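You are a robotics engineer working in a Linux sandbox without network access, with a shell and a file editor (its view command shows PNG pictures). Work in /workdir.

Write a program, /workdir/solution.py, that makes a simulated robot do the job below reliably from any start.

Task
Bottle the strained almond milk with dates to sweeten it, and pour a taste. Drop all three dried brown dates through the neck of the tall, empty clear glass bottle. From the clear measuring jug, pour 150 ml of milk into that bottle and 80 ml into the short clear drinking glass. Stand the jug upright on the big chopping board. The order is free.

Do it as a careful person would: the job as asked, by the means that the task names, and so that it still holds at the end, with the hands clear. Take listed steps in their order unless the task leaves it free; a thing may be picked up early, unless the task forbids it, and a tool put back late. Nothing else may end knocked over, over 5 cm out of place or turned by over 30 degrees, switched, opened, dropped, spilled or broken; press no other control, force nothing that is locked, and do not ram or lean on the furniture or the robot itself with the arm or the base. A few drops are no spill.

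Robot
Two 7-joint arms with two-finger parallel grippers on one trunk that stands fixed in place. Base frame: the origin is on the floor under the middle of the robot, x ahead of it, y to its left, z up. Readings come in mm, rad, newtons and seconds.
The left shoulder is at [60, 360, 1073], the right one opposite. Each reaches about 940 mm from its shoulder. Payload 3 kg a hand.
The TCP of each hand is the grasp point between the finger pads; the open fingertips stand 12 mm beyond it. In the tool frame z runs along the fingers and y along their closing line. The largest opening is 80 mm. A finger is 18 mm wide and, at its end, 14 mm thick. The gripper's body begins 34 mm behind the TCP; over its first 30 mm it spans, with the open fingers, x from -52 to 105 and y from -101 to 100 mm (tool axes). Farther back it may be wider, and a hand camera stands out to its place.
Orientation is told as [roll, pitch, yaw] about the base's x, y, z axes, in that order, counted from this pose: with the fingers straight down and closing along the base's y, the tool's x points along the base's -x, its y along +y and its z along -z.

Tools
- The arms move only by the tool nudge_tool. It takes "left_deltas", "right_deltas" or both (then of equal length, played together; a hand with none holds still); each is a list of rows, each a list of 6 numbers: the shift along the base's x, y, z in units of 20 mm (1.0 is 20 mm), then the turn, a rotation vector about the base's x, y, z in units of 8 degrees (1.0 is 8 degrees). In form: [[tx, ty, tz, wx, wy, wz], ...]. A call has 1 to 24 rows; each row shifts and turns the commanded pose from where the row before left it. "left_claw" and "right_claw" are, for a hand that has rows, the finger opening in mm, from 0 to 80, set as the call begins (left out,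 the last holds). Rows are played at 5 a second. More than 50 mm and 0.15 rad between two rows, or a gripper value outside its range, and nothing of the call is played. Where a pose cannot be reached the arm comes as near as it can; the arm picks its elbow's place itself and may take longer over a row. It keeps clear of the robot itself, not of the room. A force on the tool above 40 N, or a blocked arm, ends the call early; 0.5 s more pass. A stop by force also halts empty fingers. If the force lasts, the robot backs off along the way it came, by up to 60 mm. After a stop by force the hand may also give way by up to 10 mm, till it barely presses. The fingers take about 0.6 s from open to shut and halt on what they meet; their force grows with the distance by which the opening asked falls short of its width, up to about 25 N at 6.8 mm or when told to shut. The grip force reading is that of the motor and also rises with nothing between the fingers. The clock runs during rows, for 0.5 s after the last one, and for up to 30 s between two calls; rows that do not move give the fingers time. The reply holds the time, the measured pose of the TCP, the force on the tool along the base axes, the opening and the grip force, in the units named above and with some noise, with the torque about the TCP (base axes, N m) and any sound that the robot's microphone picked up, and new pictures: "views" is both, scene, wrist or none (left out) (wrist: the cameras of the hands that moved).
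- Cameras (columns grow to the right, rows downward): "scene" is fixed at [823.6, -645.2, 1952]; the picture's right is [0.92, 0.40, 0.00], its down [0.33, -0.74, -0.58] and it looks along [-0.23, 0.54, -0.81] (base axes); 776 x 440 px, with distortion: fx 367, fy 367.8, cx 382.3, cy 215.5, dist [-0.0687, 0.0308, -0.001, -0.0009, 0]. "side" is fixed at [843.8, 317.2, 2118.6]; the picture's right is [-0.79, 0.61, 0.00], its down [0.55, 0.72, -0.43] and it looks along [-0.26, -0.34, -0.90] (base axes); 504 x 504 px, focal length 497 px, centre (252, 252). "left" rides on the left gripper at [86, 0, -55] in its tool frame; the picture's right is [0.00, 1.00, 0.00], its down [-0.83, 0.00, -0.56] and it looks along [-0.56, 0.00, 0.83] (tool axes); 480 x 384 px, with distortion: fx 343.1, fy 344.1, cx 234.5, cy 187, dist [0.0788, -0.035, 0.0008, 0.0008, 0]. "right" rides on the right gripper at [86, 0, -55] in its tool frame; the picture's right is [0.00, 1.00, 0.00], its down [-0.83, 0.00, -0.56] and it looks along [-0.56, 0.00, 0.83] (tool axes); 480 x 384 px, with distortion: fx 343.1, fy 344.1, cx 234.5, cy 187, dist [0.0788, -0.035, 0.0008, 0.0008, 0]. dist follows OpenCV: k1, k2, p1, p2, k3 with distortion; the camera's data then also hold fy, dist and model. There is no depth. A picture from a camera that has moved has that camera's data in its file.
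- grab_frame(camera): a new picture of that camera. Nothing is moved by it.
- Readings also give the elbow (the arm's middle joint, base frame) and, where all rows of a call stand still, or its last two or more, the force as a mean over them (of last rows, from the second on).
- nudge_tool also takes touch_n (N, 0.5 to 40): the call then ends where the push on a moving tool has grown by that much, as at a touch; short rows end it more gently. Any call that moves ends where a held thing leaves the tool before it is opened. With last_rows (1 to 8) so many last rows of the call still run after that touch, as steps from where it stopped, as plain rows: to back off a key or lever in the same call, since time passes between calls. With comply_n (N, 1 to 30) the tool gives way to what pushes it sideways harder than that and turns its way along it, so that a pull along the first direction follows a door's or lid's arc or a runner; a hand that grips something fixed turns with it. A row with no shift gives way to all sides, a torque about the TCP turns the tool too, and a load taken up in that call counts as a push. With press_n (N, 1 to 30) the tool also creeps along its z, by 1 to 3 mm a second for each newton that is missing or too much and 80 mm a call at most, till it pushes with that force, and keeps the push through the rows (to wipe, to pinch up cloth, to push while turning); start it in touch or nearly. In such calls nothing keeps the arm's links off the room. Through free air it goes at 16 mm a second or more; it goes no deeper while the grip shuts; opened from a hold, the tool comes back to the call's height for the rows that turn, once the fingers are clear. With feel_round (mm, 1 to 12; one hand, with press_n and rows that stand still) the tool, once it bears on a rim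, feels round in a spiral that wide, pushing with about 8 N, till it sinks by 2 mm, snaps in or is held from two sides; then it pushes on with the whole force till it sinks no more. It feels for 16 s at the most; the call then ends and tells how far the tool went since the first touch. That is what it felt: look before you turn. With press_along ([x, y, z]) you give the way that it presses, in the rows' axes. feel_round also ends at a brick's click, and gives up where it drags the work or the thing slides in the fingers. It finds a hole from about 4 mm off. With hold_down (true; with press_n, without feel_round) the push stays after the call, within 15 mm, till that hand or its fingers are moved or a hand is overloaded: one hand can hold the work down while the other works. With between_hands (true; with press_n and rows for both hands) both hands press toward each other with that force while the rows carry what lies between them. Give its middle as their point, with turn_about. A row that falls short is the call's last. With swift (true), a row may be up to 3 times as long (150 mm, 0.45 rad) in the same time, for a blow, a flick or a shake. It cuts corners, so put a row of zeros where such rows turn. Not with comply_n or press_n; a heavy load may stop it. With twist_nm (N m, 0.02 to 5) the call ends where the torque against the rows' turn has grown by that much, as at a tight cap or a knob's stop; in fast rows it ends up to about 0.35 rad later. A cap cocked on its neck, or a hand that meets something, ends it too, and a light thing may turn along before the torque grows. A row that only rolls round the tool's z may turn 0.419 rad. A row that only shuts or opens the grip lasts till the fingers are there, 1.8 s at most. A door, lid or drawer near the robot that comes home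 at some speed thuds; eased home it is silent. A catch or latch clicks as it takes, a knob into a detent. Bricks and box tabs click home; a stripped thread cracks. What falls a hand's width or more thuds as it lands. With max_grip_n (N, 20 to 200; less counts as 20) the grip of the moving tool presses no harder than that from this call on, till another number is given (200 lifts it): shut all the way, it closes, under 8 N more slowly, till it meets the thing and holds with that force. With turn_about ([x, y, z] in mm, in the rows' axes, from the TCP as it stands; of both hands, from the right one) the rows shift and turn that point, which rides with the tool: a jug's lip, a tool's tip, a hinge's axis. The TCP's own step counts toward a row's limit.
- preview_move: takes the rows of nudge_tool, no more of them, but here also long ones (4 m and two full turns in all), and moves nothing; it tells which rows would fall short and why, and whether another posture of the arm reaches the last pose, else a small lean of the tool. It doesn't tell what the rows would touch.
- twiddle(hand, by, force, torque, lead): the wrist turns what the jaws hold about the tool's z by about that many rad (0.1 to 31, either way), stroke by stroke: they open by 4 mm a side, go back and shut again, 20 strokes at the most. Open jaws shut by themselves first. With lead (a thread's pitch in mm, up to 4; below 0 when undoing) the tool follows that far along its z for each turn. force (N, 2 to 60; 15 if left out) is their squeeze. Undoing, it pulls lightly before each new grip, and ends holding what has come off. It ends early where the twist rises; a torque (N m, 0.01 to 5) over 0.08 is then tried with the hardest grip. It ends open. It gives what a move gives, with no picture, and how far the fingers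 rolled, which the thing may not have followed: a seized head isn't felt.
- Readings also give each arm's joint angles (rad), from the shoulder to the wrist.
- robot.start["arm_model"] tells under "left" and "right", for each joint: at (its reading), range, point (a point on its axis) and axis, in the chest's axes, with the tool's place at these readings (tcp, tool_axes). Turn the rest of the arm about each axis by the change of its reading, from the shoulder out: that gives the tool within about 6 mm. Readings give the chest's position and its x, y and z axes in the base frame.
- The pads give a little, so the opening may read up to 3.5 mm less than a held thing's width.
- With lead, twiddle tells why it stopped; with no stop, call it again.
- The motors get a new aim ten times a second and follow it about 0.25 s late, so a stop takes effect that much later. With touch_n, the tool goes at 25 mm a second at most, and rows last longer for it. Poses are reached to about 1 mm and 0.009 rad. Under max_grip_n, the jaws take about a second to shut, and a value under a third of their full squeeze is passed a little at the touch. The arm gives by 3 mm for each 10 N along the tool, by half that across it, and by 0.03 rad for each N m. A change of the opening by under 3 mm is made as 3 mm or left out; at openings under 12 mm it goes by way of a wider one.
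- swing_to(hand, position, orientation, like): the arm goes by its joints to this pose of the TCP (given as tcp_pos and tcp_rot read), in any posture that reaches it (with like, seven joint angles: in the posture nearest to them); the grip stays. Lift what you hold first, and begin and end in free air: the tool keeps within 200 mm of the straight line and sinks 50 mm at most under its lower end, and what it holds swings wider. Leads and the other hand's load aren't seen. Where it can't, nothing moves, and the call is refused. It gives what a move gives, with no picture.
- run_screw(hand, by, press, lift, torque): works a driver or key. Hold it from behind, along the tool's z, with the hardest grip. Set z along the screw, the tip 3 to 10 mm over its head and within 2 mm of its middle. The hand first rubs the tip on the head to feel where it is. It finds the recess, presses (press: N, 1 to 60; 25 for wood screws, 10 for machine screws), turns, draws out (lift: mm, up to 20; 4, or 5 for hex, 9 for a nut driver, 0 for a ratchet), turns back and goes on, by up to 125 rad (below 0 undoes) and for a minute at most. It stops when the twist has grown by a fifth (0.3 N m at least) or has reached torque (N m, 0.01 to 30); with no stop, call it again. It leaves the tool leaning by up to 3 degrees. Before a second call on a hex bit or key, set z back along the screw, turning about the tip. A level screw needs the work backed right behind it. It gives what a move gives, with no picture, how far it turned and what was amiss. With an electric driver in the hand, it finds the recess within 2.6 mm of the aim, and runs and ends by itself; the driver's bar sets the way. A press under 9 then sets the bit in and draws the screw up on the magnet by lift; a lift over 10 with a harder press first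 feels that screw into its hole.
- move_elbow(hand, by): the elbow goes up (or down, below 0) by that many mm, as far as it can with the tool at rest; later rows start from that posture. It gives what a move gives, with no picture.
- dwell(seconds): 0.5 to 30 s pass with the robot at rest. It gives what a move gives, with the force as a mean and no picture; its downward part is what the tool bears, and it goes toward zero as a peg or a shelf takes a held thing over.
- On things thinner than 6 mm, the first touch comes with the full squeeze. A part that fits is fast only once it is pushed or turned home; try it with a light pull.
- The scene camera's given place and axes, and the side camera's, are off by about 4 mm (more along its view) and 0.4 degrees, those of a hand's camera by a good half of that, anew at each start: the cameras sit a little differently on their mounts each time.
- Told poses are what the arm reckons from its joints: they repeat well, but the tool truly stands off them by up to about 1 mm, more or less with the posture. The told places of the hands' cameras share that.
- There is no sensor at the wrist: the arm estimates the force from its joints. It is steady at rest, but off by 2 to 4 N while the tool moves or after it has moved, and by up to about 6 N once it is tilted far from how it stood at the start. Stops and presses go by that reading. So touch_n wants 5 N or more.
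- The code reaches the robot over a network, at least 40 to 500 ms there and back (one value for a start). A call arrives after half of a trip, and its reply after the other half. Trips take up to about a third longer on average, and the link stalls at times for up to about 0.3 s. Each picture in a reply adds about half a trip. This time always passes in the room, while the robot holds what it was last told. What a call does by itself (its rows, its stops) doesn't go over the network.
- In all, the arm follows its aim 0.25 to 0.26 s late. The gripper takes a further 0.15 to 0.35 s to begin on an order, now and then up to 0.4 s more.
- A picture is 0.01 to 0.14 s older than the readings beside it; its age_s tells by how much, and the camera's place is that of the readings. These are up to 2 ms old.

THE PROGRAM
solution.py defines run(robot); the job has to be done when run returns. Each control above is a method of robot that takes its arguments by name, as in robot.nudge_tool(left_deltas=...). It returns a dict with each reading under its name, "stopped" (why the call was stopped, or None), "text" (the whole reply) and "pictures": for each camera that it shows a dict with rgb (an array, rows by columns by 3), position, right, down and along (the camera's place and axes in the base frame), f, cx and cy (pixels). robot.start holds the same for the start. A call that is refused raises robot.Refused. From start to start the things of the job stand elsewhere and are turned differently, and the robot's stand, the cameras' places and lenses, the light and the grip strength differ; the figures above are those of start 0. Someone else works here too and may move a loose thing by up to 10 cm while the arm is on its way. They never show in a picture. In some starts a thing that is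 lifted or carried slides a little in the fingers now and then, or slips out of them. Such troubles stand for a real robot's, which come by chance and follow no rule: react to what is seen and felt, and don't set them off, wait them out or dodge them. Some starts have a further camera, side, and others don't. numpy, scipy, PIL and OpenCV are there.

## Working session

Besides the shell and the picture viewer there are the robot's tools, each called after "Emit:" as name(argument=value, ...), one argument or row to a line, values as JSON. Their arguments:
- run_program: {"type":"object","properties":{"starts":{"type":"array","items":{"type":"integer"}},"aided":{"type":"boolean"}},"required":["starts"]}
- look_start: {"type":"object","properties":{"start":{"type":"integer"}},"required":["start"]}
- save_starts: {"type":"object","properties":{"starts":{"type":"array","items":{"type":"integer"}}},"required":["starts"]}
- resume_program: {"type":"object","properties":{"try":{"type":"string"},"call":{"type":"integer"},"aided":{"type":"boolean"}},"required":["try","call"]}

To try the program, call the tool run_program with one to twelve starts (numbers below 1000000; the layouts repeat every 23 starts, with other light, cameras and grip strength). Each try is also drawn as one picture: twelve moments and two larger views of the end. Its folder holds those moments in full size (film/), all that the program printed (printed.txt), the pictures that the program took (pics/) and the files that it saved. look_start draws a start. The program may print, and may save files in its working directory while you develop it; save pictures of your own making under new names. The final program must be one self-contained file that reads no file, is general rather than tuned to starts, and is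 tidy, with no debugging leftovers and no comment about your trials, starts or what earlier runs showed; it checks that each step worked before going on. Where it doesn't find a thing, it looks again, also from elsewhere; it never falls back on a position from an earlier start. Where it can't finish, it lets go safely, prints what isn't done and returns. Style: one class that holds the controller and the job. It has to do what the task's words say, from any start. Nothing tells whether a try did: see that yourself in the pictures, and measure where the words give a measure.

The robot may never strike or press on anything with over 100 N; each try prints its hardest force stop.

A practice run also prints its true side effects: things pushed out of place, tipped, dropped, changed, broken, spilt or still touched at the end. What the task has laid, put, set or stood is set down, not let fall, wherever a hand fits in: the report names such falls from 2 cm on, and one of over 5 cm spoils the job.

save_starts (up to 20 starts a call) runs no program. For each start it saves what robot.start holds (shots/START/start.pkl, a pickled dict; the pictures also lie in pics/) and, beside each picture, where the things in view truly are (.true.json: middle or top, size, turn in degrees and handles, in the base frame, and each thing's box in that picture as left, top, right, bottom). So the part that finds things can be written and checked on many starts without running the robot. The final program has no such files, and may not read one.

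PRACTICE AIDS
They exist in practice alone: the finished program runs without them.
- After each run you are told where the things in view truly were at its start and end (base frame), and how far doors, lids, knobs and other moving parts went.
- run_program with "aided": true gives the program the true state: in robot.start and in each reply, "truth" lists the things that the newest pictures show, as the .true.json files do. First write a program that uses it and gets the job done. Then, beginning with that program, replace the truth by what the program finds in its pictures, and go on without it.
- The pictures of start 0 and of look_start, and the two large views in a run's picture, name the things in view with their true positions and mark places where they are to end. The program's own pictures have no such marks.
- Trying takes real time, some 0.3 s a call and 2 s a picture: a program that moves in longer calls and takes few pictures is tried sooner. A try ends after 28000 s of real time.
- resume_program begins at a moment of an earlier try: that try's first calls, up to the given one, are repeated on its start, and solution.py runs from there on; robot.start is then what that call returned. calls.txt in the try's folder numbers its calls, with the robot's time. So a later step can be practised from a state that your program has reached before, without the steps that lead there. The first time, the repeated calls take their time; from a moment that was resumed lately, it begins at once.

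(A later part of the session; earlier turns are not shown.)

Emit:
run_program(
  starts=[54,55,56,57,62,65,74,81,83,84,91,86],
  aided=true,
)

```text
start 54: the program ran to its end; ended at 119 s after 99 calls; force stops 0; side effects: measuring jug tipped; spilled 25 ml or g; measuring jug is still touched; something was spilt; picture: runs/022_start54/film.png
truly, at the start (base frame, mm): dried date middle [648.0, -264.0, 928.0], turned 93.0 degrees; glass bottle middle [525.0, -43.0, 1038.0], turned 93.0 degrees; dried date middle [739.0, -259.0, 927.0], turned 94.0 degrees; dried date middle [700.0, -134.0, 928.0], turned 93.0 degrees; measuring jug middle [840.0, 189.0, 972.0], turned -158.0 degrees; drinking glass middle [510.0, 159.0, 955.0], turned 176.0 degrees; big chopping board middle [651.0, -182.0, 910.0], turned 93.0 degrees
truly, at the end (base frame, mm): dried date middle [648.0, -264.0, 928.0], turned 93.0 degrees; glass bottle middle [525.0, -43.0, 1038.0], turned 93.0 degrees; dried date middle [739.0, -259.0, 927.0], turned 94.0 degrees; dried date middle [700.0, -134.0, 928.0], turned 93.0 degrees; measuring jug middle [432.0, 293.0, 1232.0], turned -61.0 degrees; drinking glass middle [510.0, 159.0, 955.0], turned 176.0 degrees; big chopping board middle [651.0, -182.0, 910.0], turned 93.0 degrees; bottle lid middle [460.0, 0.0, 926.0], turned 93.0 degrees; funnel middle [505.0, 368.0, 962.0], turned 90.0 degrees; cream bowl middle [680.0, 405.0, 932.0], turned 90.0 degrees
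truly, parts that move: hanging ring turns from -80 (shut) to 80 (open) degrees: -0 at the start, -0 to -0 on the way, -0 at the end

start 55: the program ran to its end; ended at 117 s after 97 calls; force stops 0; side effects: measuring jug tipped; spilled 34 ml or g; measuring jug is still touched; something was spilt; picture: runs/022_start55/film.png
truly, at the start (base frame, mm): dried date middle [701.0, -148.0, 928.0], turned 90.0 degrees; glass bottle middle [589.0, 78.0, 1038.0], turned 90.0 degrees; dried date middle [792.0, -148.0, 927.0], turned 91.0 degrees; dried date middle [759.0, -21.0, 928.0], turned 90.0 degrees; measuring jug middle [860.0, 249.0, 972.0], turned 176.0 degrees; drinking glass middle [543.0, 274.0, 955.0], turned -148.0 degrees; big chopping board middle [708.0, -67.0, 910.0], turned 90.0 degrees; bottle lid middle [526.0, 124.0, 926.0], turned 90.0 degrees
truly, at the end (base frame, mm): dried date middle [701.0, -148.0, 928.0], turned 90.0 degrees; glass bottle middle [589.0, 78.0, 1038.0], turned 90.0 degrees; dried date middle [792.0, -148.0, 927.0], turned 91.0 degrees; dried date middle [759.0, -21.0, 928.0], turned 90.0 degrees; measuring jug middle [434.0, 383.0, 1231.0], turned -45.0 degrees; drinking glass middle [543.0, 274.0, 955.0], turned -148.0 degrees; big chopping board middle [708.0, -67.0, 910.0], turned 90.0 degrees; bottle lid middle [526.0, 124.0, 926.0], turned 90.0 degrees; funnel middle [555.0, 418.0, 962.0], turned 90.0 degrees; almond jar lid middle [530.0, 690.0, 1034.0], turned 90.0 degrees; cream bowl middle [730.0, 455.0, 932.0], turned 90.0 degrees
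truly, parts that move: hanging ring turns from -80 (shut) to 80 (open) degrees: -0 at the start, -0 to -0 on the way, -0 at the end

start 56: the program ran to its end; ended at 125 s after 97 calls; force stops 0; side effects: measuring jug tipped; spilled 63 ml or g; measuring jug is still touched; something was spilt; picture: runs/022_start56/film.png
truly, at the start (base frame, mm): dried date middle [663.0, -240.0, 928.0], turned 97.0 degrees; glass bottle middle [526.0, -28.0, 1038.0], turned 97.0 degrees; dried date middle [754.0, -229.0, 927.0], turned 98.0 degrees; dried date middle [706.0, -107.0, 928.0], turned 97.0 degrees; measuring jug middle [744.0, 213.0, 972.0], turned 154.0 degrees; drinking glass middle [473.0, 155.0, 955.0], turned -179.0 degrees; big chopping board middle [661.0, -158.0, 910.0], turned 97.0 degrees
truly, at the end (base frame, mm): dried date middle [663.0, -240.0, 928.0], turned 97.0 degrees; glass bottle middle [526.0, -28.0, 1038.0], turned 97.0 degrees; dried date middle [754.0, -229.0, 927.0], turned 98.0 degrees; dried date middle [706.0, -107.0, 928.0], turned 97.0 degrees; measuring jug middle [396.0, 291.0, 1232.0], turned -60.0 degrees; drinking glass middle [473.0, 155.0, 955.0], turned -179.0 degrees; big chopping board middle [661.0, -158.0, 910.0], turned 97.0 degrees; bottle lid middle [458.0, 10.0, 926.0], turned 97.0 degrees; funnel middle [505.0, 368.0, 962.0], turned 90.0 degrees
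truly, parts that move: hanging ring turns from -80 (shut) to 80 (open) degrees: -0 at the start, -0 to -0 on the way, -0 at the end

start 57: the program ran to its end; ended at 108 s after 95 calls; force stops 0; side effects: measuring jug tipped; spilled 14 ml or g; measuring jug is still touched; something was spilt; picture: runs/022_start57/film.png
truly, at the start (base frame, mm): dried date middle [701.0, -198.0, 928.0], turned 90.0 degrees; glass bottle middle [589.0, 28.0, 1038.0], turned 90.0 degrees; dried date middle [792.0, -198.0, 927.0], turned 91.0 degrees; dried date middle [759.0, -71.0, 928.0], turned 90.0 degrees; measuring jug middle [770.0, 216.0, 972.0], turned 149.0 degrees; drinking glass middle [525.0, 223.0, 955.0], turned 100.0 degrees; big chopping board middle [708.0, -117.0, 910.0], turned 90.0 degrees
truly, at the end (base frame, mm): dried date middle [701.0, -198.0, 928.0], turned 90.0 degrees; glass bottle middle [589.0, 28.0, 1038.0], turned 90.0 degrees; dried date middle [792.0, -198.0, 927.0], turned 91.0 degrees; dried date middle [759.0, -71.0, 928.0], turned 90.0 degrees; measuring jug middle [416.0, 330.0, 1233.0], turned -46.0 degrees; drinking glass middle [525.0, 223.0, 955.0], turned 100.0 degrees; big chopping board middle [708.0, -117.0, 910.0], turned 90.0 degrees; bottle lid middle [526.0, 74.0, 926.0], turned 90.0 degrees; funnel middle [555.0, 368.0, 962.0], turned 90.0 degrees; almond jar lid middle [530.0, 640.0, 1034.0], turned 90.0 degrees
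truly, parts that move: hanging ring turns from -80 (shut) to 80 (open) degrees: -0 at the start, -0 to -0 on the way, -0 at the end

start 62: the program ran to its end; ended at 147 s after 96 calls; force stops 0; side effects: measuring jug tipped; spilled 38 ml or g; measuring jug is still touched; something was spilt; picture: runs/022_start62/film.png
truly, at the start (base frame, mm): dried date middle [700.0, -199.0, 928.0], turned 90.0 degrees; glass bottle middle [589.0, 28.0, 1038.0], turned 90.0 degrees; dried date middle [792.0, -198.0, 927.0], turned 91.0 degrees; dried date middle [759.0, -71.0, 928.0], turned 90.0 degrees; measuring jug middle [877.0, 224.0, 972.0], turned -158.0 degrees; drinking glass middle [483.0, 182.0, 955.0], turned 135.0 degrees; big chopping board middle [708.0, -117.0, 910.0], turned 90.0 degrees
truly, at the end (base frame, mm): dried date middle [700.0, -199.0, 928.0], turned 90.0 degrees; glass bottle middle [589.0, 28.0, 1038.0], turned 90.0 degrees; dried date middle [792.0, -198.0, 927.0], turned 91.0 degrees; dried date middle [759.0, -71.0, 928.0], turned 90.0 degrees; measuring jug middle [406.0, 317.0, 1232.0], turned -60.0 degrees; drinking glass middle [483.0, 182.0, 955.0], turned 135.0 degrees; big chopping board middle [708.0, -117.0, 910.0], turned 90.0 degrees; bottle lid middle [526.0, 73.0, 926.0], turned 90.0 degrees; funnel middle [555.0, 368.0, 962.0], turned 90.0 degrees
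truly, parts that move: hanging ring turns from -80 (shut) to 80 (open) degrees: -0 at the start, -0 to -0 on the way, -0 at the end

start 65: the program ran to its end; ended at 109 s after 96 calls; force stops 0; side effects: measuring jug tipped; spilled 27 ml or g; measuring jug is still touched; something was spilt; picture: runs/022_start65/film.png
truly, at the start (base frame, mm): dried date middle [639.0, -250.0, 928.0], turned 94.0 degrees; glass bottle middle [510.0, -32.0, 1038.0], turned 94.0 degrees; dried date middle [729.0, -243.0, 927.0], turned 95.0 degrees; dried date middle [687.0, -119.0, 928.0], turned 95.0 degrees; measuring jug middle [671.0, 190.0, 972.0], turned 90.0 degrees; drinking glass middle [525.0, 153.0, 955.0], turned -47.0 degrees; big chopping board middle [640.0, -168.0, 910.0], turned 95.0 degrees
truly, at the end (base frame, mm): dried date middle [639.0, -250.0, 928.0], turned 94.0 degrees; glass bottle middle [510.0, -32.0, 1038.0], turned 94.0 degrees; dried date middle [729.0, -243.0, 927.0], turned 95.0 degrees; dried date middle [687.0, -119.0, 928.0], turned 95.0 degrees; measuring jug middle [417.0, 262.0, 1232.0], turned -45.0 degrees; drinking glass middle [525.0, 153.0, 955.0], turned -47.0 degrees; big chopping board middle [640.0, -168.0, 910.0], turned 95.0 degrees; bottle lid middle [444.0, 8.0, 926.0], turned 94.0 degrees; funnel middle [505.0, 318.0, 962.0], turned 90.0 degrees; cream bowl middle [680.0, 355.0, 932.0], turned 90.0 degrees; almond jar lid middle [480.0, 590.0, 1034.0], turned 90.0 degrees
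truly, parts that move: hanging ring turns from -80 (shut) to 80 (open) degrees: -0 at the start, -0 to -0 on the way, -0 at the end; kitchen scale tare button slides from 0 (shut) to 2 (open) mm: -0 at the start, -0 to -0 on the way, -0 at the end

start 74: the program ran to its end; ended at 290 s after 181 calls; force stops 0; side effects: none; picture: runs/022_start74/film.png
truly, at the start (base frame, mm): dried date middle [552.0, -21.0, 928.0], turned -86.0 degrees; glass bottle middle [679.0, -239.0, 1038.0], turned -86.0 degrees; dried date middle [461.0, -28.0, 927.0], turned -85.0 degrees; dried date middle [502.0, -152.0, 928.0], turned -85.0 degrees; measuring jug middle [701.0, 254.0, 972.0], turned -21.0 degrees; drinking glass middle [382.0, 275.0, 955.0], turned -114.0 degrees; big chopping board middle [550.0, -103.0, 910.0], turned -85.0 degrees
truly, at the end (base frame, mm): dried date middle [679.0, -221.0, 938.0], turned -85.0 degrees; glass bottle middle [679.0, -239.0, 1038.0], turned -86.0 degrees; dried date middle [694.0, -254.0, 937.0], turned -83.0 degrees; dried date middle [657.0, -226.0, 939.0], turned 87.0 degrees; measuring jug middle [731.0, -92.0, 992.0], turned 135.0 degrees; drinking glass middle [382.0, 275.0, 955.0], turned -115.0 degrees; big chopping board middle [550.0, -103.0, 910.0], turned -85.0 degrees; funnel middle [405.0, 418.0, 962.0], turned 90.0 degrees; almond jar lid middle [380.0, 690.0, 1034.0], turned 90.0 degrees; blender cup middle [631.0, -466.0, 984.0], turned 90.0 degrees; cream bowl middle [580.0, 455.0, 932.0], turned 90.0 degrees
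truly, parts that move: hanging ring turns from -80 (shut) to 80 (open) degrees: -0 at the start, -0 to -0 on the way, -0 at the end
Done: the dates and about 153 ml are in the bottle, about 82 ml in the glass, and the jug stands on the board.

start 81: the program ran to its end; ended at 252 s after 172 calls; force stops 0; side effects: none; picture: runs/022_start81/film.png
truly, at the start (base frame, mm): dried date middle [700.0, -199.0, 928.0], turned 90.0 degrees; glass bottle middle [589.0, 28.0, 1038.0], turned 90.0 degrees; dried date middle [792.0, -198.0, 927.0], turned 91.0 degrees; dried date middle [759.0, -71.0, 928.0], turned 90.0 degrees; measuring jug middle [912.0, 225.0, 972.0], turned 78.0 degrees; drinking glass middle [602.0, 170.0, 955.0], turned -90.0 degrees; big chopping board middle [708.0, -117.0, 910.0], turned 90.0 degrees
truly, at the end (base frame, mm): dried date middle [577.0, 48.0, 935.0], turned 159.0 degrees; glass bottle middle [589.0, 28.0, 1038.0], turned 90.0 degrees; dried date middle [589.0, 13.0, 938.0], turned 26.0 degrees; dried date middle [617.0, 29.0, 938.0], turned -93.0 degrees; measuring jug middle [530.0, -88.0, 992.0], turned 165.0 degrees; drinking glass middle [602.0, 170.0, 955.0], turned -90.0 degrees; big chopping board middle [708.0, -117.0, 910.0], turned 90.0 degrees; almond jar lid middle [530.0, 640.0, 1034.0], turned 90.0 degrees; funnel middle [555.0, 368.0, 962.0], turned 90.0 degrees
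truly, parts that move: hanging ring turns from -80 (shut) to 80 (open) degrees: -0 at the start, -0 to -0 on the way, -0 at the end; kitchen scale tare button slides from 0 (shut) to 2 (open) mm: -0 at the start, -0 to -0 on the way, -0 at the end
Done: the dates and about 151 ml are in the bottle, about 77 ml in the glass, and the jug stands on the board.

start 83: the program ran to its end; ended at 285 s after 185 calls; force stops 0; side effects: none; picture: runs/022_start83/film.png
truly, at the start (base frame, mm): dried date middle [726.0, -198.0, 928.0], turned 92.0 degrees; glass bottle middle [606.0, 24.0, 1038.0], turned 92.0 degrees; dried date middle [817.0, -194.0, 927.0], turned 93.0 degrees; dried date middle [779.0, -68.0, 928.0], turned 93.0 degrees; measuring jug middle [819.0, 215.0, 972.0], turned -6.0 degrees; drinking glass middle [667.0, 182.0, 955.0], turned 94.0 degrees; big chopping board middle [730.0, -116.0, 910.0], turned 93.0 degrees
truly, at the end (base frame, mm): dried date middle [630.0, 8.0, 935.0], turned 42.0 degrees; glass bottle middle [606.0, 24.0, 1038.0], turned 92.0 degrees; dried date middle [620.0, 32.0, 937.0], turned 167.0 degrees; dried date middle [598.0, 50.0, 939.0], turned -142.0 degrees; measuring jug middle [563.0, -138.0, 992.0], turned -135.0 degrees; drinking glass middle [667.0, 182.0, 955.0], turned 94.0 degrees; big chopping board middle [730.0, -116.0, 910.0], turned 93.0 degrees; almond jar lid middle [530.0, 640.0, 1034.0], turned 90.0 degrees; funnel middle [555.0, 368.0, 962.0], turned 90.0 degrees
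truly, parts that move: hanging ring turns from -80 (shut) to 80 (open) degrees: -0 at the start, -0 to -0 on the way, -0 at the end
Done: the dates and about 155 ml are in the bottle, about 79 ml in the glass, and the jug stands on the board.

start 84: the program ran to its end; ended at 380 s after 220 calls; force stops 0; side effects: none; picture: runs/022_start84/film.png
truly, at the start (base frame, mm): dried date middle [750.0, -149.0, 928.0], turned 90.0 degrees; glass bottle middle [639.0, 78.0, 1038.0], turned 90.0 degrees; dried date middle [842.0, -148.0, 927.0], turned 91.0 degrees; dried date middle [809.0, -21.0, 928.0], turned 90.0 degrees; measuring jug middle [872.0, 264.0, 972.0], turned -23.0 degrees; drinking glass middle [670.0, 233.0, 955.0], turned 77.0 degrees; big chopping board middle [758.0, -67.0, 910.0], turned 90.0 degrees
truly, at the end (base frame, mm): dried date middle [640.0, 107.0, 938.0], turned -176.0 degrees; glass bottle middle [639.0, 78.0, 1038.0], turned 90.0 degrees; dried date middle [663.0, 75.0, 938.0], turned -89.0 degrees; dried date middle [617.0, 72.0, 938.0], turned -102.0 degrees; measuring jug middle [571.0, -57.0, 992.0], turned -177.0 degrees; drinking glass middle [670.0, 233.0, 955.0], turned 77.0 degrees; big chopping board middle [758.0, -67.0, 910.0], turned 90.0 degrees; funnel middle [605.0, 418.0, 962.0], turned 90.0 degrees
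truly, parts that move: hanging ring turns from -80 (shut) to 80 (open) degrees: -0 at the start, -0 to -0 on the way, -0 at the end
Done: the dates and about 148 ml are in the bottle, about 82 ml in the glass, and the jug stands on the board.

start 91: the program ran to its end; ended at 285 s after 187 calls; force stops 0; side effects: none; picture: runs/022_start91/film.png
truly, at the start (base frame, mm): dried date middle [700.0, -199.0, 928.0], turned 90.0 degrees; glass bottle middle [589.0, 28.0, 1038.0], turned 90.0 degrees; dried date middle [792.0, -198.0, 927.0], turned 91.0 degrees; dried date middle [759.0, -71.0, 928.0], turned 90.0 degrees; measuring jug middle [939.0, 234.0, 972.0], turned -96.0 degrees; drinking glass middle [610.0, 230.0, 955.0], turned -38.0 degrees; big chopping board middle [708.0, -117.0, 910.0], turned 90.0 degrees
truly, at the end (base frame, mm): dried date middle [562.0, 38.0, 938.0], turned -103.0 degrees; glass bottle middle [589.0, 28.0, 1038.0], turned 90.0 degrees; dried date middle [586.0, 39.0, 937.0], turned 79.0 degrees; dried date middle [612.0, 11.0, 938.0], turned 48.0 degrees; measuring jug middle [530.0, -113.0, 992.0], turned -139.0 degrees; drinking glass middle [610.0, 230.0, 955.0], turned -38.0 degrees; big chopping board middle [708.0, -117.0, 910.0], turned 90.0 degrees; almond jar lid middle [530.0, 640.0, 1034.0], turned 90.0 degrees; funnel middle [555.0, 368.0, 962.0], turned 90.0 degrees
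truly, parts that move: hanging ring turns from -80 (shut) to 80 (open) degrees: -0 at the start, -0 to -0 on the way, -0 at the end; kitchen scale tare button slides from 0 (shut) to 2 (open) mm: -0 at the start, -0 to -0 on the way, -0 at the end
Done: the dates and about 152 ml are in the bottle, about 79 ml in the glass, and the jug stands on the board.

start 86: the program ran to its end; ended at 257 s after 177 calls; force stops 0; side effects: none; picture: runs/022_start86/film.png
truly, at the start (base frame, mm): dried date middle [700.0, -249.0, 928.0], turned 90.0 degrees; glass bottle middle [589.0, -22.0, 1038.0], turned 90.0 degrees; dried date middle [792.0, -248.0, 927.0], turned 91.0 degrees; dried date middle [759.0, -121.0, 928.0], turned 90.0 degrees; measuring jug middle [870.0, 165.0, 972.0], turned -99.0 degrees; drinking glass middle [530.0, 146.0, 955.0], turned 70.0 degrees; big chopping board middle [708.0, -167.0, 910.0], turned 90.0 degrees
truly, at the end (base frame, mm): dried date middle [601.0, -41.0, 935.0], turned -7.0 degrees; glass bottle middle [589.0, -22.0, 1038.0], turned 90.0 degrees; dried date middle [583.0, -9.0, 938.0], turned -153.0 degrees; dried date middle [564.0, -30.0, 938.0], turned -58.0 degrees; measuring jug middle [530.0, -150.0, 992.0], turned -178.0 degrees; drinking glass middle [530.0, 146.0, 955.0], turned 70.0 degrees; big chopping board middle [708.0, -167.0, 910.0], turned 90.0 degrees; almond jar lid middle [530.0, 590.0, 1034.0], turned 90.0 degrees; funnel middle [555.0, 318.0, 962.0], turned 90.0 degrees; almond jar middle [530.0, 590.0, 969.0], turned 90.0 degrees
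truly, parts that move: hanging ring turns from -80 (shut) to 80 (open) degrees: -0 at the start, -0.7 to -0 on the way, -0.7 at the end
Done: the dates and about 146 ml are in the bottle, about 79 ml in the glass, and the jug stands on the board.
```

```bash
cd /workdir; cp solution.py dev/sol_022.py; for s in 54 55 56 57 62 65; do echo "== $s"; grep -E "tilt|refit|STOP|END|dumped" runs/022_start$s/log.txt | sed -E 's/ +/ /g; s/held \[.*floor/fl/; s/\[[0-9]+ t=([0-9]+)\.[0-9]\]/\1/; s/np.float64//g' | cut -c1-120 | awk '/rests [123]/ || /END/ || /refit/ || /glass/' | grep -v "rests 2"; done
```

```text
== 54
 held refit (array([-1.25, 1. , 12.38]), (1.0667919750213624))
 68 bottle tilt 62.4 read 30.0 = 154 ml model 150 left 150 excess -83 rests 1 fl 8.5 real 911
 71 bottle tilt 62.4 read 29.8 = 153 ml model 154 left 150 excess -83 rests 3 fl 8.9 real 946
 94 glass tilt 68.5 read 0.0 = 0 ml model 19 left 162 excess 24 rests 0 fl -9.0 real 1138
 95 glass tilt 70.8 read 8.5 = 23 ml model 25 left 127 excess 21 rests 0 fl 13.5 real 1180
 97 glass tilt 71.8 read 13.2 = 36 ml model 41 left 109 excess 16 rests 0 fl 13.5 real 1206
 98 glass tilt 72.7 read 18.0 = 49 ml model 50 left 96 excess 14 rests 0 fl 13.6 real 1233
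 99 glass tilt 73.3 read 21.9 = 60 ml model 60 left 85 excess 11 rests 0 fl 13.5 real 1261
 100 glass tilt 73.8 read 24.2 = 66 ml model 68 left 78 excess 10 rests 0 fl 13.6 real 1285
 101 glass tilt 74.2 read 26.4 = 73 ml model 72 left 72 excess 8 rests 0 fl 13.5 real 1309
 102 glass tilt 74.2 read 28.7 = 79 ml model 77 left 68 excess 4 rests 0 fl 13.6 real 1338
 104 glass tilt 67.7 read 29.7 = 82 ml model 79 left 66 excess -82 rests 1 fl 13.6 real 1375
 106 glass tilt 67.7 read 29.6 = 81 ml model 82 left 66 excess -82 rests 3 fl 14.2 real 1396
END {'bottle': (152.56613750067663), 'glass': (81.23420901942845)} 0 False 99 118.6
== 55
 held refit (array([0.5 , 1.75, 1.62]), (1.1211025774002075))
 66 bottle tilt 61.7 read 29.2 = 150 ml model 148 left 163 excess -83 rests 1 fl 6.4 real 795
 68 bottle tilt 61.7 read 29.0 = 149 ml model 149 left 163 excess -83 rests 3 fl 6.7 real 831
 91 glass tilt 67.6 read 0.0 = 0 ml model 19 left 174 excess 24 rests 0 fl -9.0 real 1024
 93 glass tilt 69.8 read 9.2 = 25 ml model 26 left 139 excess 21 rests 0 fl 10.1 real 1071
 94 glass tilt 70.7 read 13.3 = 37 ml model 43 left 122 excess 15 rests 0 fl 10.0 real 1102
 95 glass tilt 71.7 read 17.8 = 49 ml model 51 left 108 excess 13 rests 0 fl 10.0 real 1136
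 97 glass tilt 72.4 read 21.8 = 60 ml model 60 left 97 excess 11 rests 0 fl 10.0 real 1166
 98 glass tilt 72.9 read 24.4 = 67 ml model 67 left 89 excess 10 rests 0 fl 10.0 real 1192
 99 glass tilt 73.2 read 27.1 = 75 ml model 73 left 83 excess 8 rests 0 fl 10.0 real 1218
 100 glass tilt 73.2 read 28.7 = 79 ml model 77 left 79 excess 4 rests 0 fl 10.1 real 1249
 102 glass tilt 66.9 read 28.8 = 79 ml model 80 left 78 excess -81 rests 1 fl 10.5 real 1284
 104 glass tilt 66.9 read 28.8 = 79 ml model 79 left 78 excess -81 rests 3 fl 10.5 real 1304
END {'bottle': (149.2796317214467), 'glass': (78.60833178796665)} 0 False 97 116.9
== 56
 69 bottle tilt 62.4 read 29.3 = 150 ml model 151 left 151 excess -81 rests 1 fl 7.6 real 888
 72 bottle tilt 62.4 read 29.5 = 151 ml model 151 left 151 excess -81 rests 3 fl 7.6 real 921
 96 glass tilt 68.4 read 6.4 = 18 ml model 19 left 163 excess 24 rests 0 fl 11.9 real 1092
 97 glass tilt 69.3 read 6.4 = 18 ml model 38 left 142 excess 16 rests 0 fl 8.0 real 1123
 99 glass tilt 71.0 read 10.9 = 30 ml model 36 left 120 excess 18 rests 0 fl 8.0 real 1158
 101 glass tilt 72.1 read 16.6 = 46 ml model 47 left 103 excess 14 rests 0 fl 8.1 real 1192
 102 glass tilt 72.9 read 19.7 = 54 ml model 58 left 92 excess 12 rests 0 fl 7.9 real 1224
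 103 glass tilt 73.4 read 23.1 = 64 ml model 66 left 82 excess 9 rests 0 fl 7.9 real 1255
 105 glass tilt 73.9 read 26.4 = 73 ml model 71 left 76 excess 8 rests 0 fl 8.0 real 1282
 106 glass tilt 73.9 read 28.3 = 78 ml model 76 left 71 excess 4 rests 0 fl 8.0 real 1315
 108 glass tilt 67.5 read 29.1 = 80 ml model 79 left 69 excess -82 rests 1 fl 7.9 real 1350
 111 glass tilt 67.5 read 29.4 = 81 ml model 81 left 69 excess -82 rests 3 fl 8.6 real 1373
END {'bottle': (150.70800902599504), 'glass': (80.88523717881806)} 0 False 97 124.3
== 57
 60 bottle tilt 61.9 read 30.2 = 155 ml model 147 left 158 excess -84 rests 1 fl 7.1 real 737
 62 bottle tilt 61.9 read 29.0 = 149 ml model 150 left 158 excess -84 rests 3 fl 7.6 real 762
 84 glass tilt 67.9 read 5.3 = 14 ml model 19 left 170 excess 24 rests 0 fl 13.0 real 950
 85 glass tilt 69.0 read 6.4 = 18 ml model 35 left 147 excess 18 rests 0 fl 13.3 real 984
 87 glass tilt 70.6 read 13.0 = 36 ml model 36 left 125 excess 18 rests 0 fl 12.9 real 1023
 88 glass tilt 71.4 read 16.3 = 45 ml model 49 left 112 excess 14 rests 0 fl 12.9 real 1048
 89 glass tilt 72.2 read 19.9 = 55 ml model 57 left 101 excess 12 rests 0 fl 12.9 real 1074
 90 glass tilt 72.7 read 23.2 = 64 ml model 64 left 92 excess 10 rests 0 fl 12.9 real 1102
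 91 glass tilt 73.1 read 25.4 = 70 ml model 70 left 86 excess 9 rests 0 fl 13.0 real 1123
 91 glass tilt 73.2 read 27.8 = 76 ml model 75 left 82 excess 6 rests 0 fl 13.0 real 1144
 93 glass tilt 66.8 read 28.9 = 79 ml model 77 left 79 excess -83 rests 1 fl 13.0 real 1179
 95 glass tilt 66.8 read 28.4 = 78 ml model 77 left 79 excess -83 rests 3 fl 13.4 real 1203
END {'bottle': (148.72345394459296), 'glass': (78.28894215027263)} 0 False 95 107.5
== 62
 80 bottle tilt 62.5 read 29.9 = 153 ml model 149 left 149 excess -83 rests 1 fl 6.6 real 1035
 83 bottle tilt 62.5 read 30.2 = 155 ml model 154 left 149 excess -83 rests 3 fl 6.7 real 1055
 115 glass tilt 68.6 read 0.0 = 0 ml model 19 left 160 excess 24 rests 0 fl -9.0 real 1241
 118 glass tilt 70.9 read 8.3 = 23 ml model 26 left 125 excess 21 rests 0 fl 9.2 real 1289
 119 glass tilt 72.0 read 11.1 = 30 ml model 43 left 104 excess 13 rests 0 fl 9.2 real 1333
 121 glass tilt 73.4 read 17.9 = 49 ml model 47 left 88 excess 14 rests 0 fl 9.3 real 1374
 123 glass tilt 74.0 read 22.6 = 62 ml model 61 left 76 excess 10 rests 0 fl 9.2 real 1403
 125 glass tilt 74.7 read 24.8 = 68 ml model 70 left 67 excess 8 rests 0 fl 9.2 real 1428
 127 glass tilt 75.3 read 29.0 = 80 ml model 75 left 61 excess 6 rests 0 fl 9.2 real 1449
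 129 glass tilt 68.2 read 29.9 = 82 ml model 80 left 58 excess -84 rests 1 fl 9.8 real 1471
 132 glass tilt 68.2 read 30.0 = 82 ml model 82 left 58 excess -84 rests 3 fl 9.8 real 1485
END {'bottle': (154.29533816514387), 'glass': (82.1742619198975)} 0 False 96 146.0
== 65
 59 bottle tilt 63.8 read 29.1 = 149 ml model 149 left 127 excess -83 rests 1 fl 7.0 real 761
 61 bottle tilt 63.8 read 29.3 = 150 ml model 151 left 127 excess -83 rests 3 fl 7.0 real 783
 85 glass tilt 70.1 read 0.0 = 0 ml model 19 left 139 excess 24 rests 0 fl -9.0 real 967
 87 glass tilt 72.6 read 8.5 = 23 ml model 26 left 104 excess 21 rests 0 fl 9.2 real 1017
 88 glass tilt 73.7 read 14.1 = 39 ml model 41 left 85 excess 15 rests 0 fl 9.1 real 1052
 89 glass tilt 74.8 read 18.4 = 51 ml model 53 left 72 excess 13 rests 0 fl 9.1 real 1085
 90 glass tilt 75.7 read 22.9 = 63 ml model 61 left 62 excess 11 rests 0 fl 9.1 real 1113
 91 glass tilt 76.2 read 25.7 = 71 ml model 70 left 55 excess 9 rests 0 fl 9.2 real 1140
 92 glass tilt 76.4 read 28.0 = 77 ml model 75 left 51 excess 6 rests 0 fl 9.2 real 1162
 94 glass tilt 68.9 read 29.0 = 80 ml model 77 left 48 excess -83 rests 1 fl 9.7 real 1197
 96 glass tilt 68.9 read 28.8 = 79 ml model 79 left 48 excess -83 rests 3 fl 9.6 real 1215
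END {'bottle': (150.6486148222734), 'glass': (79.35833914347226)} 0 False 96 109.0
```

```bash
cd /workdir; ls dev dev/src dev/hooks; wc -l dev/src/*.py; ls runs | tail -30
```

```text
dev:
build.py
cam.py
crop.py
data.py
env.py
fake.py
fakeall.sh
gauge.py
hooks
lib.py
m_left0.png
m_left1.png
m_scene0.png
m_scene1.png
m_scene2.png
m_scene3.png
mont.py
mont2.py
plan1.py
pours.py
seq.py
seq2.py
seq3.py
simpour.py
sol_022.py
spout.py
src
src_ctx4
t1.py
t10.py
t11.py
t12.py
t13.py
t14.py
t15.py
t16.py
t17.py
t18.py
t19.py
t2.py
t20.py
t21.py
t21b.py
t22.py
t23.py
t24.py
t25.py
t26.py
t27.py
t28.py
t29.py
t3.py
t30.py
t31.py
t32.py
t33.py
t34.py
t35.py
t4.py
t5.py
t6.py
t7.py
t8.py
t9.py
tab.py
tab2.py
v.png
v2.png
view.py

dev/hooks:
cal.py
exp20.py
exp_date.py
exp_date2.py
exp_job.py
exp_slip.py
exp_slosh.py
log.py
m1.py
m2.py
m3.py
mix.py
stub.py
stub2.py
trace.py
v0.py

dev/src:
a1_head.py
b_geom.py
c_vision.py
d_find.py
e_motion.py
f_look.py
g_dates.py
h_jug.py
   71 dev/src/a1_head.py
  138 dev/src/b_geom.py
   75 dev/src/c_vision.py
  259 dev/src/d_find.py
  190 dev/src/e_motion.py
  179 dev/src/f_look.py
  131 dev/src/g_dates.py
  408 dev/src/h_jug.py
 1451 total
020_start64
020_start65
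020_start67
020_start69
020_start70
020_start72
021_start54
021_start55
021_start56
021_start57
021_start59
021_start62
021_start64
021_start65
021_start67
021_start69
021_start70
021_start72
022_start54
022_start55
022_start56
022_start57
022_start62
022_start65
022_start74
022_start81
022_start83
022_start84
022_start86
022_start91
```

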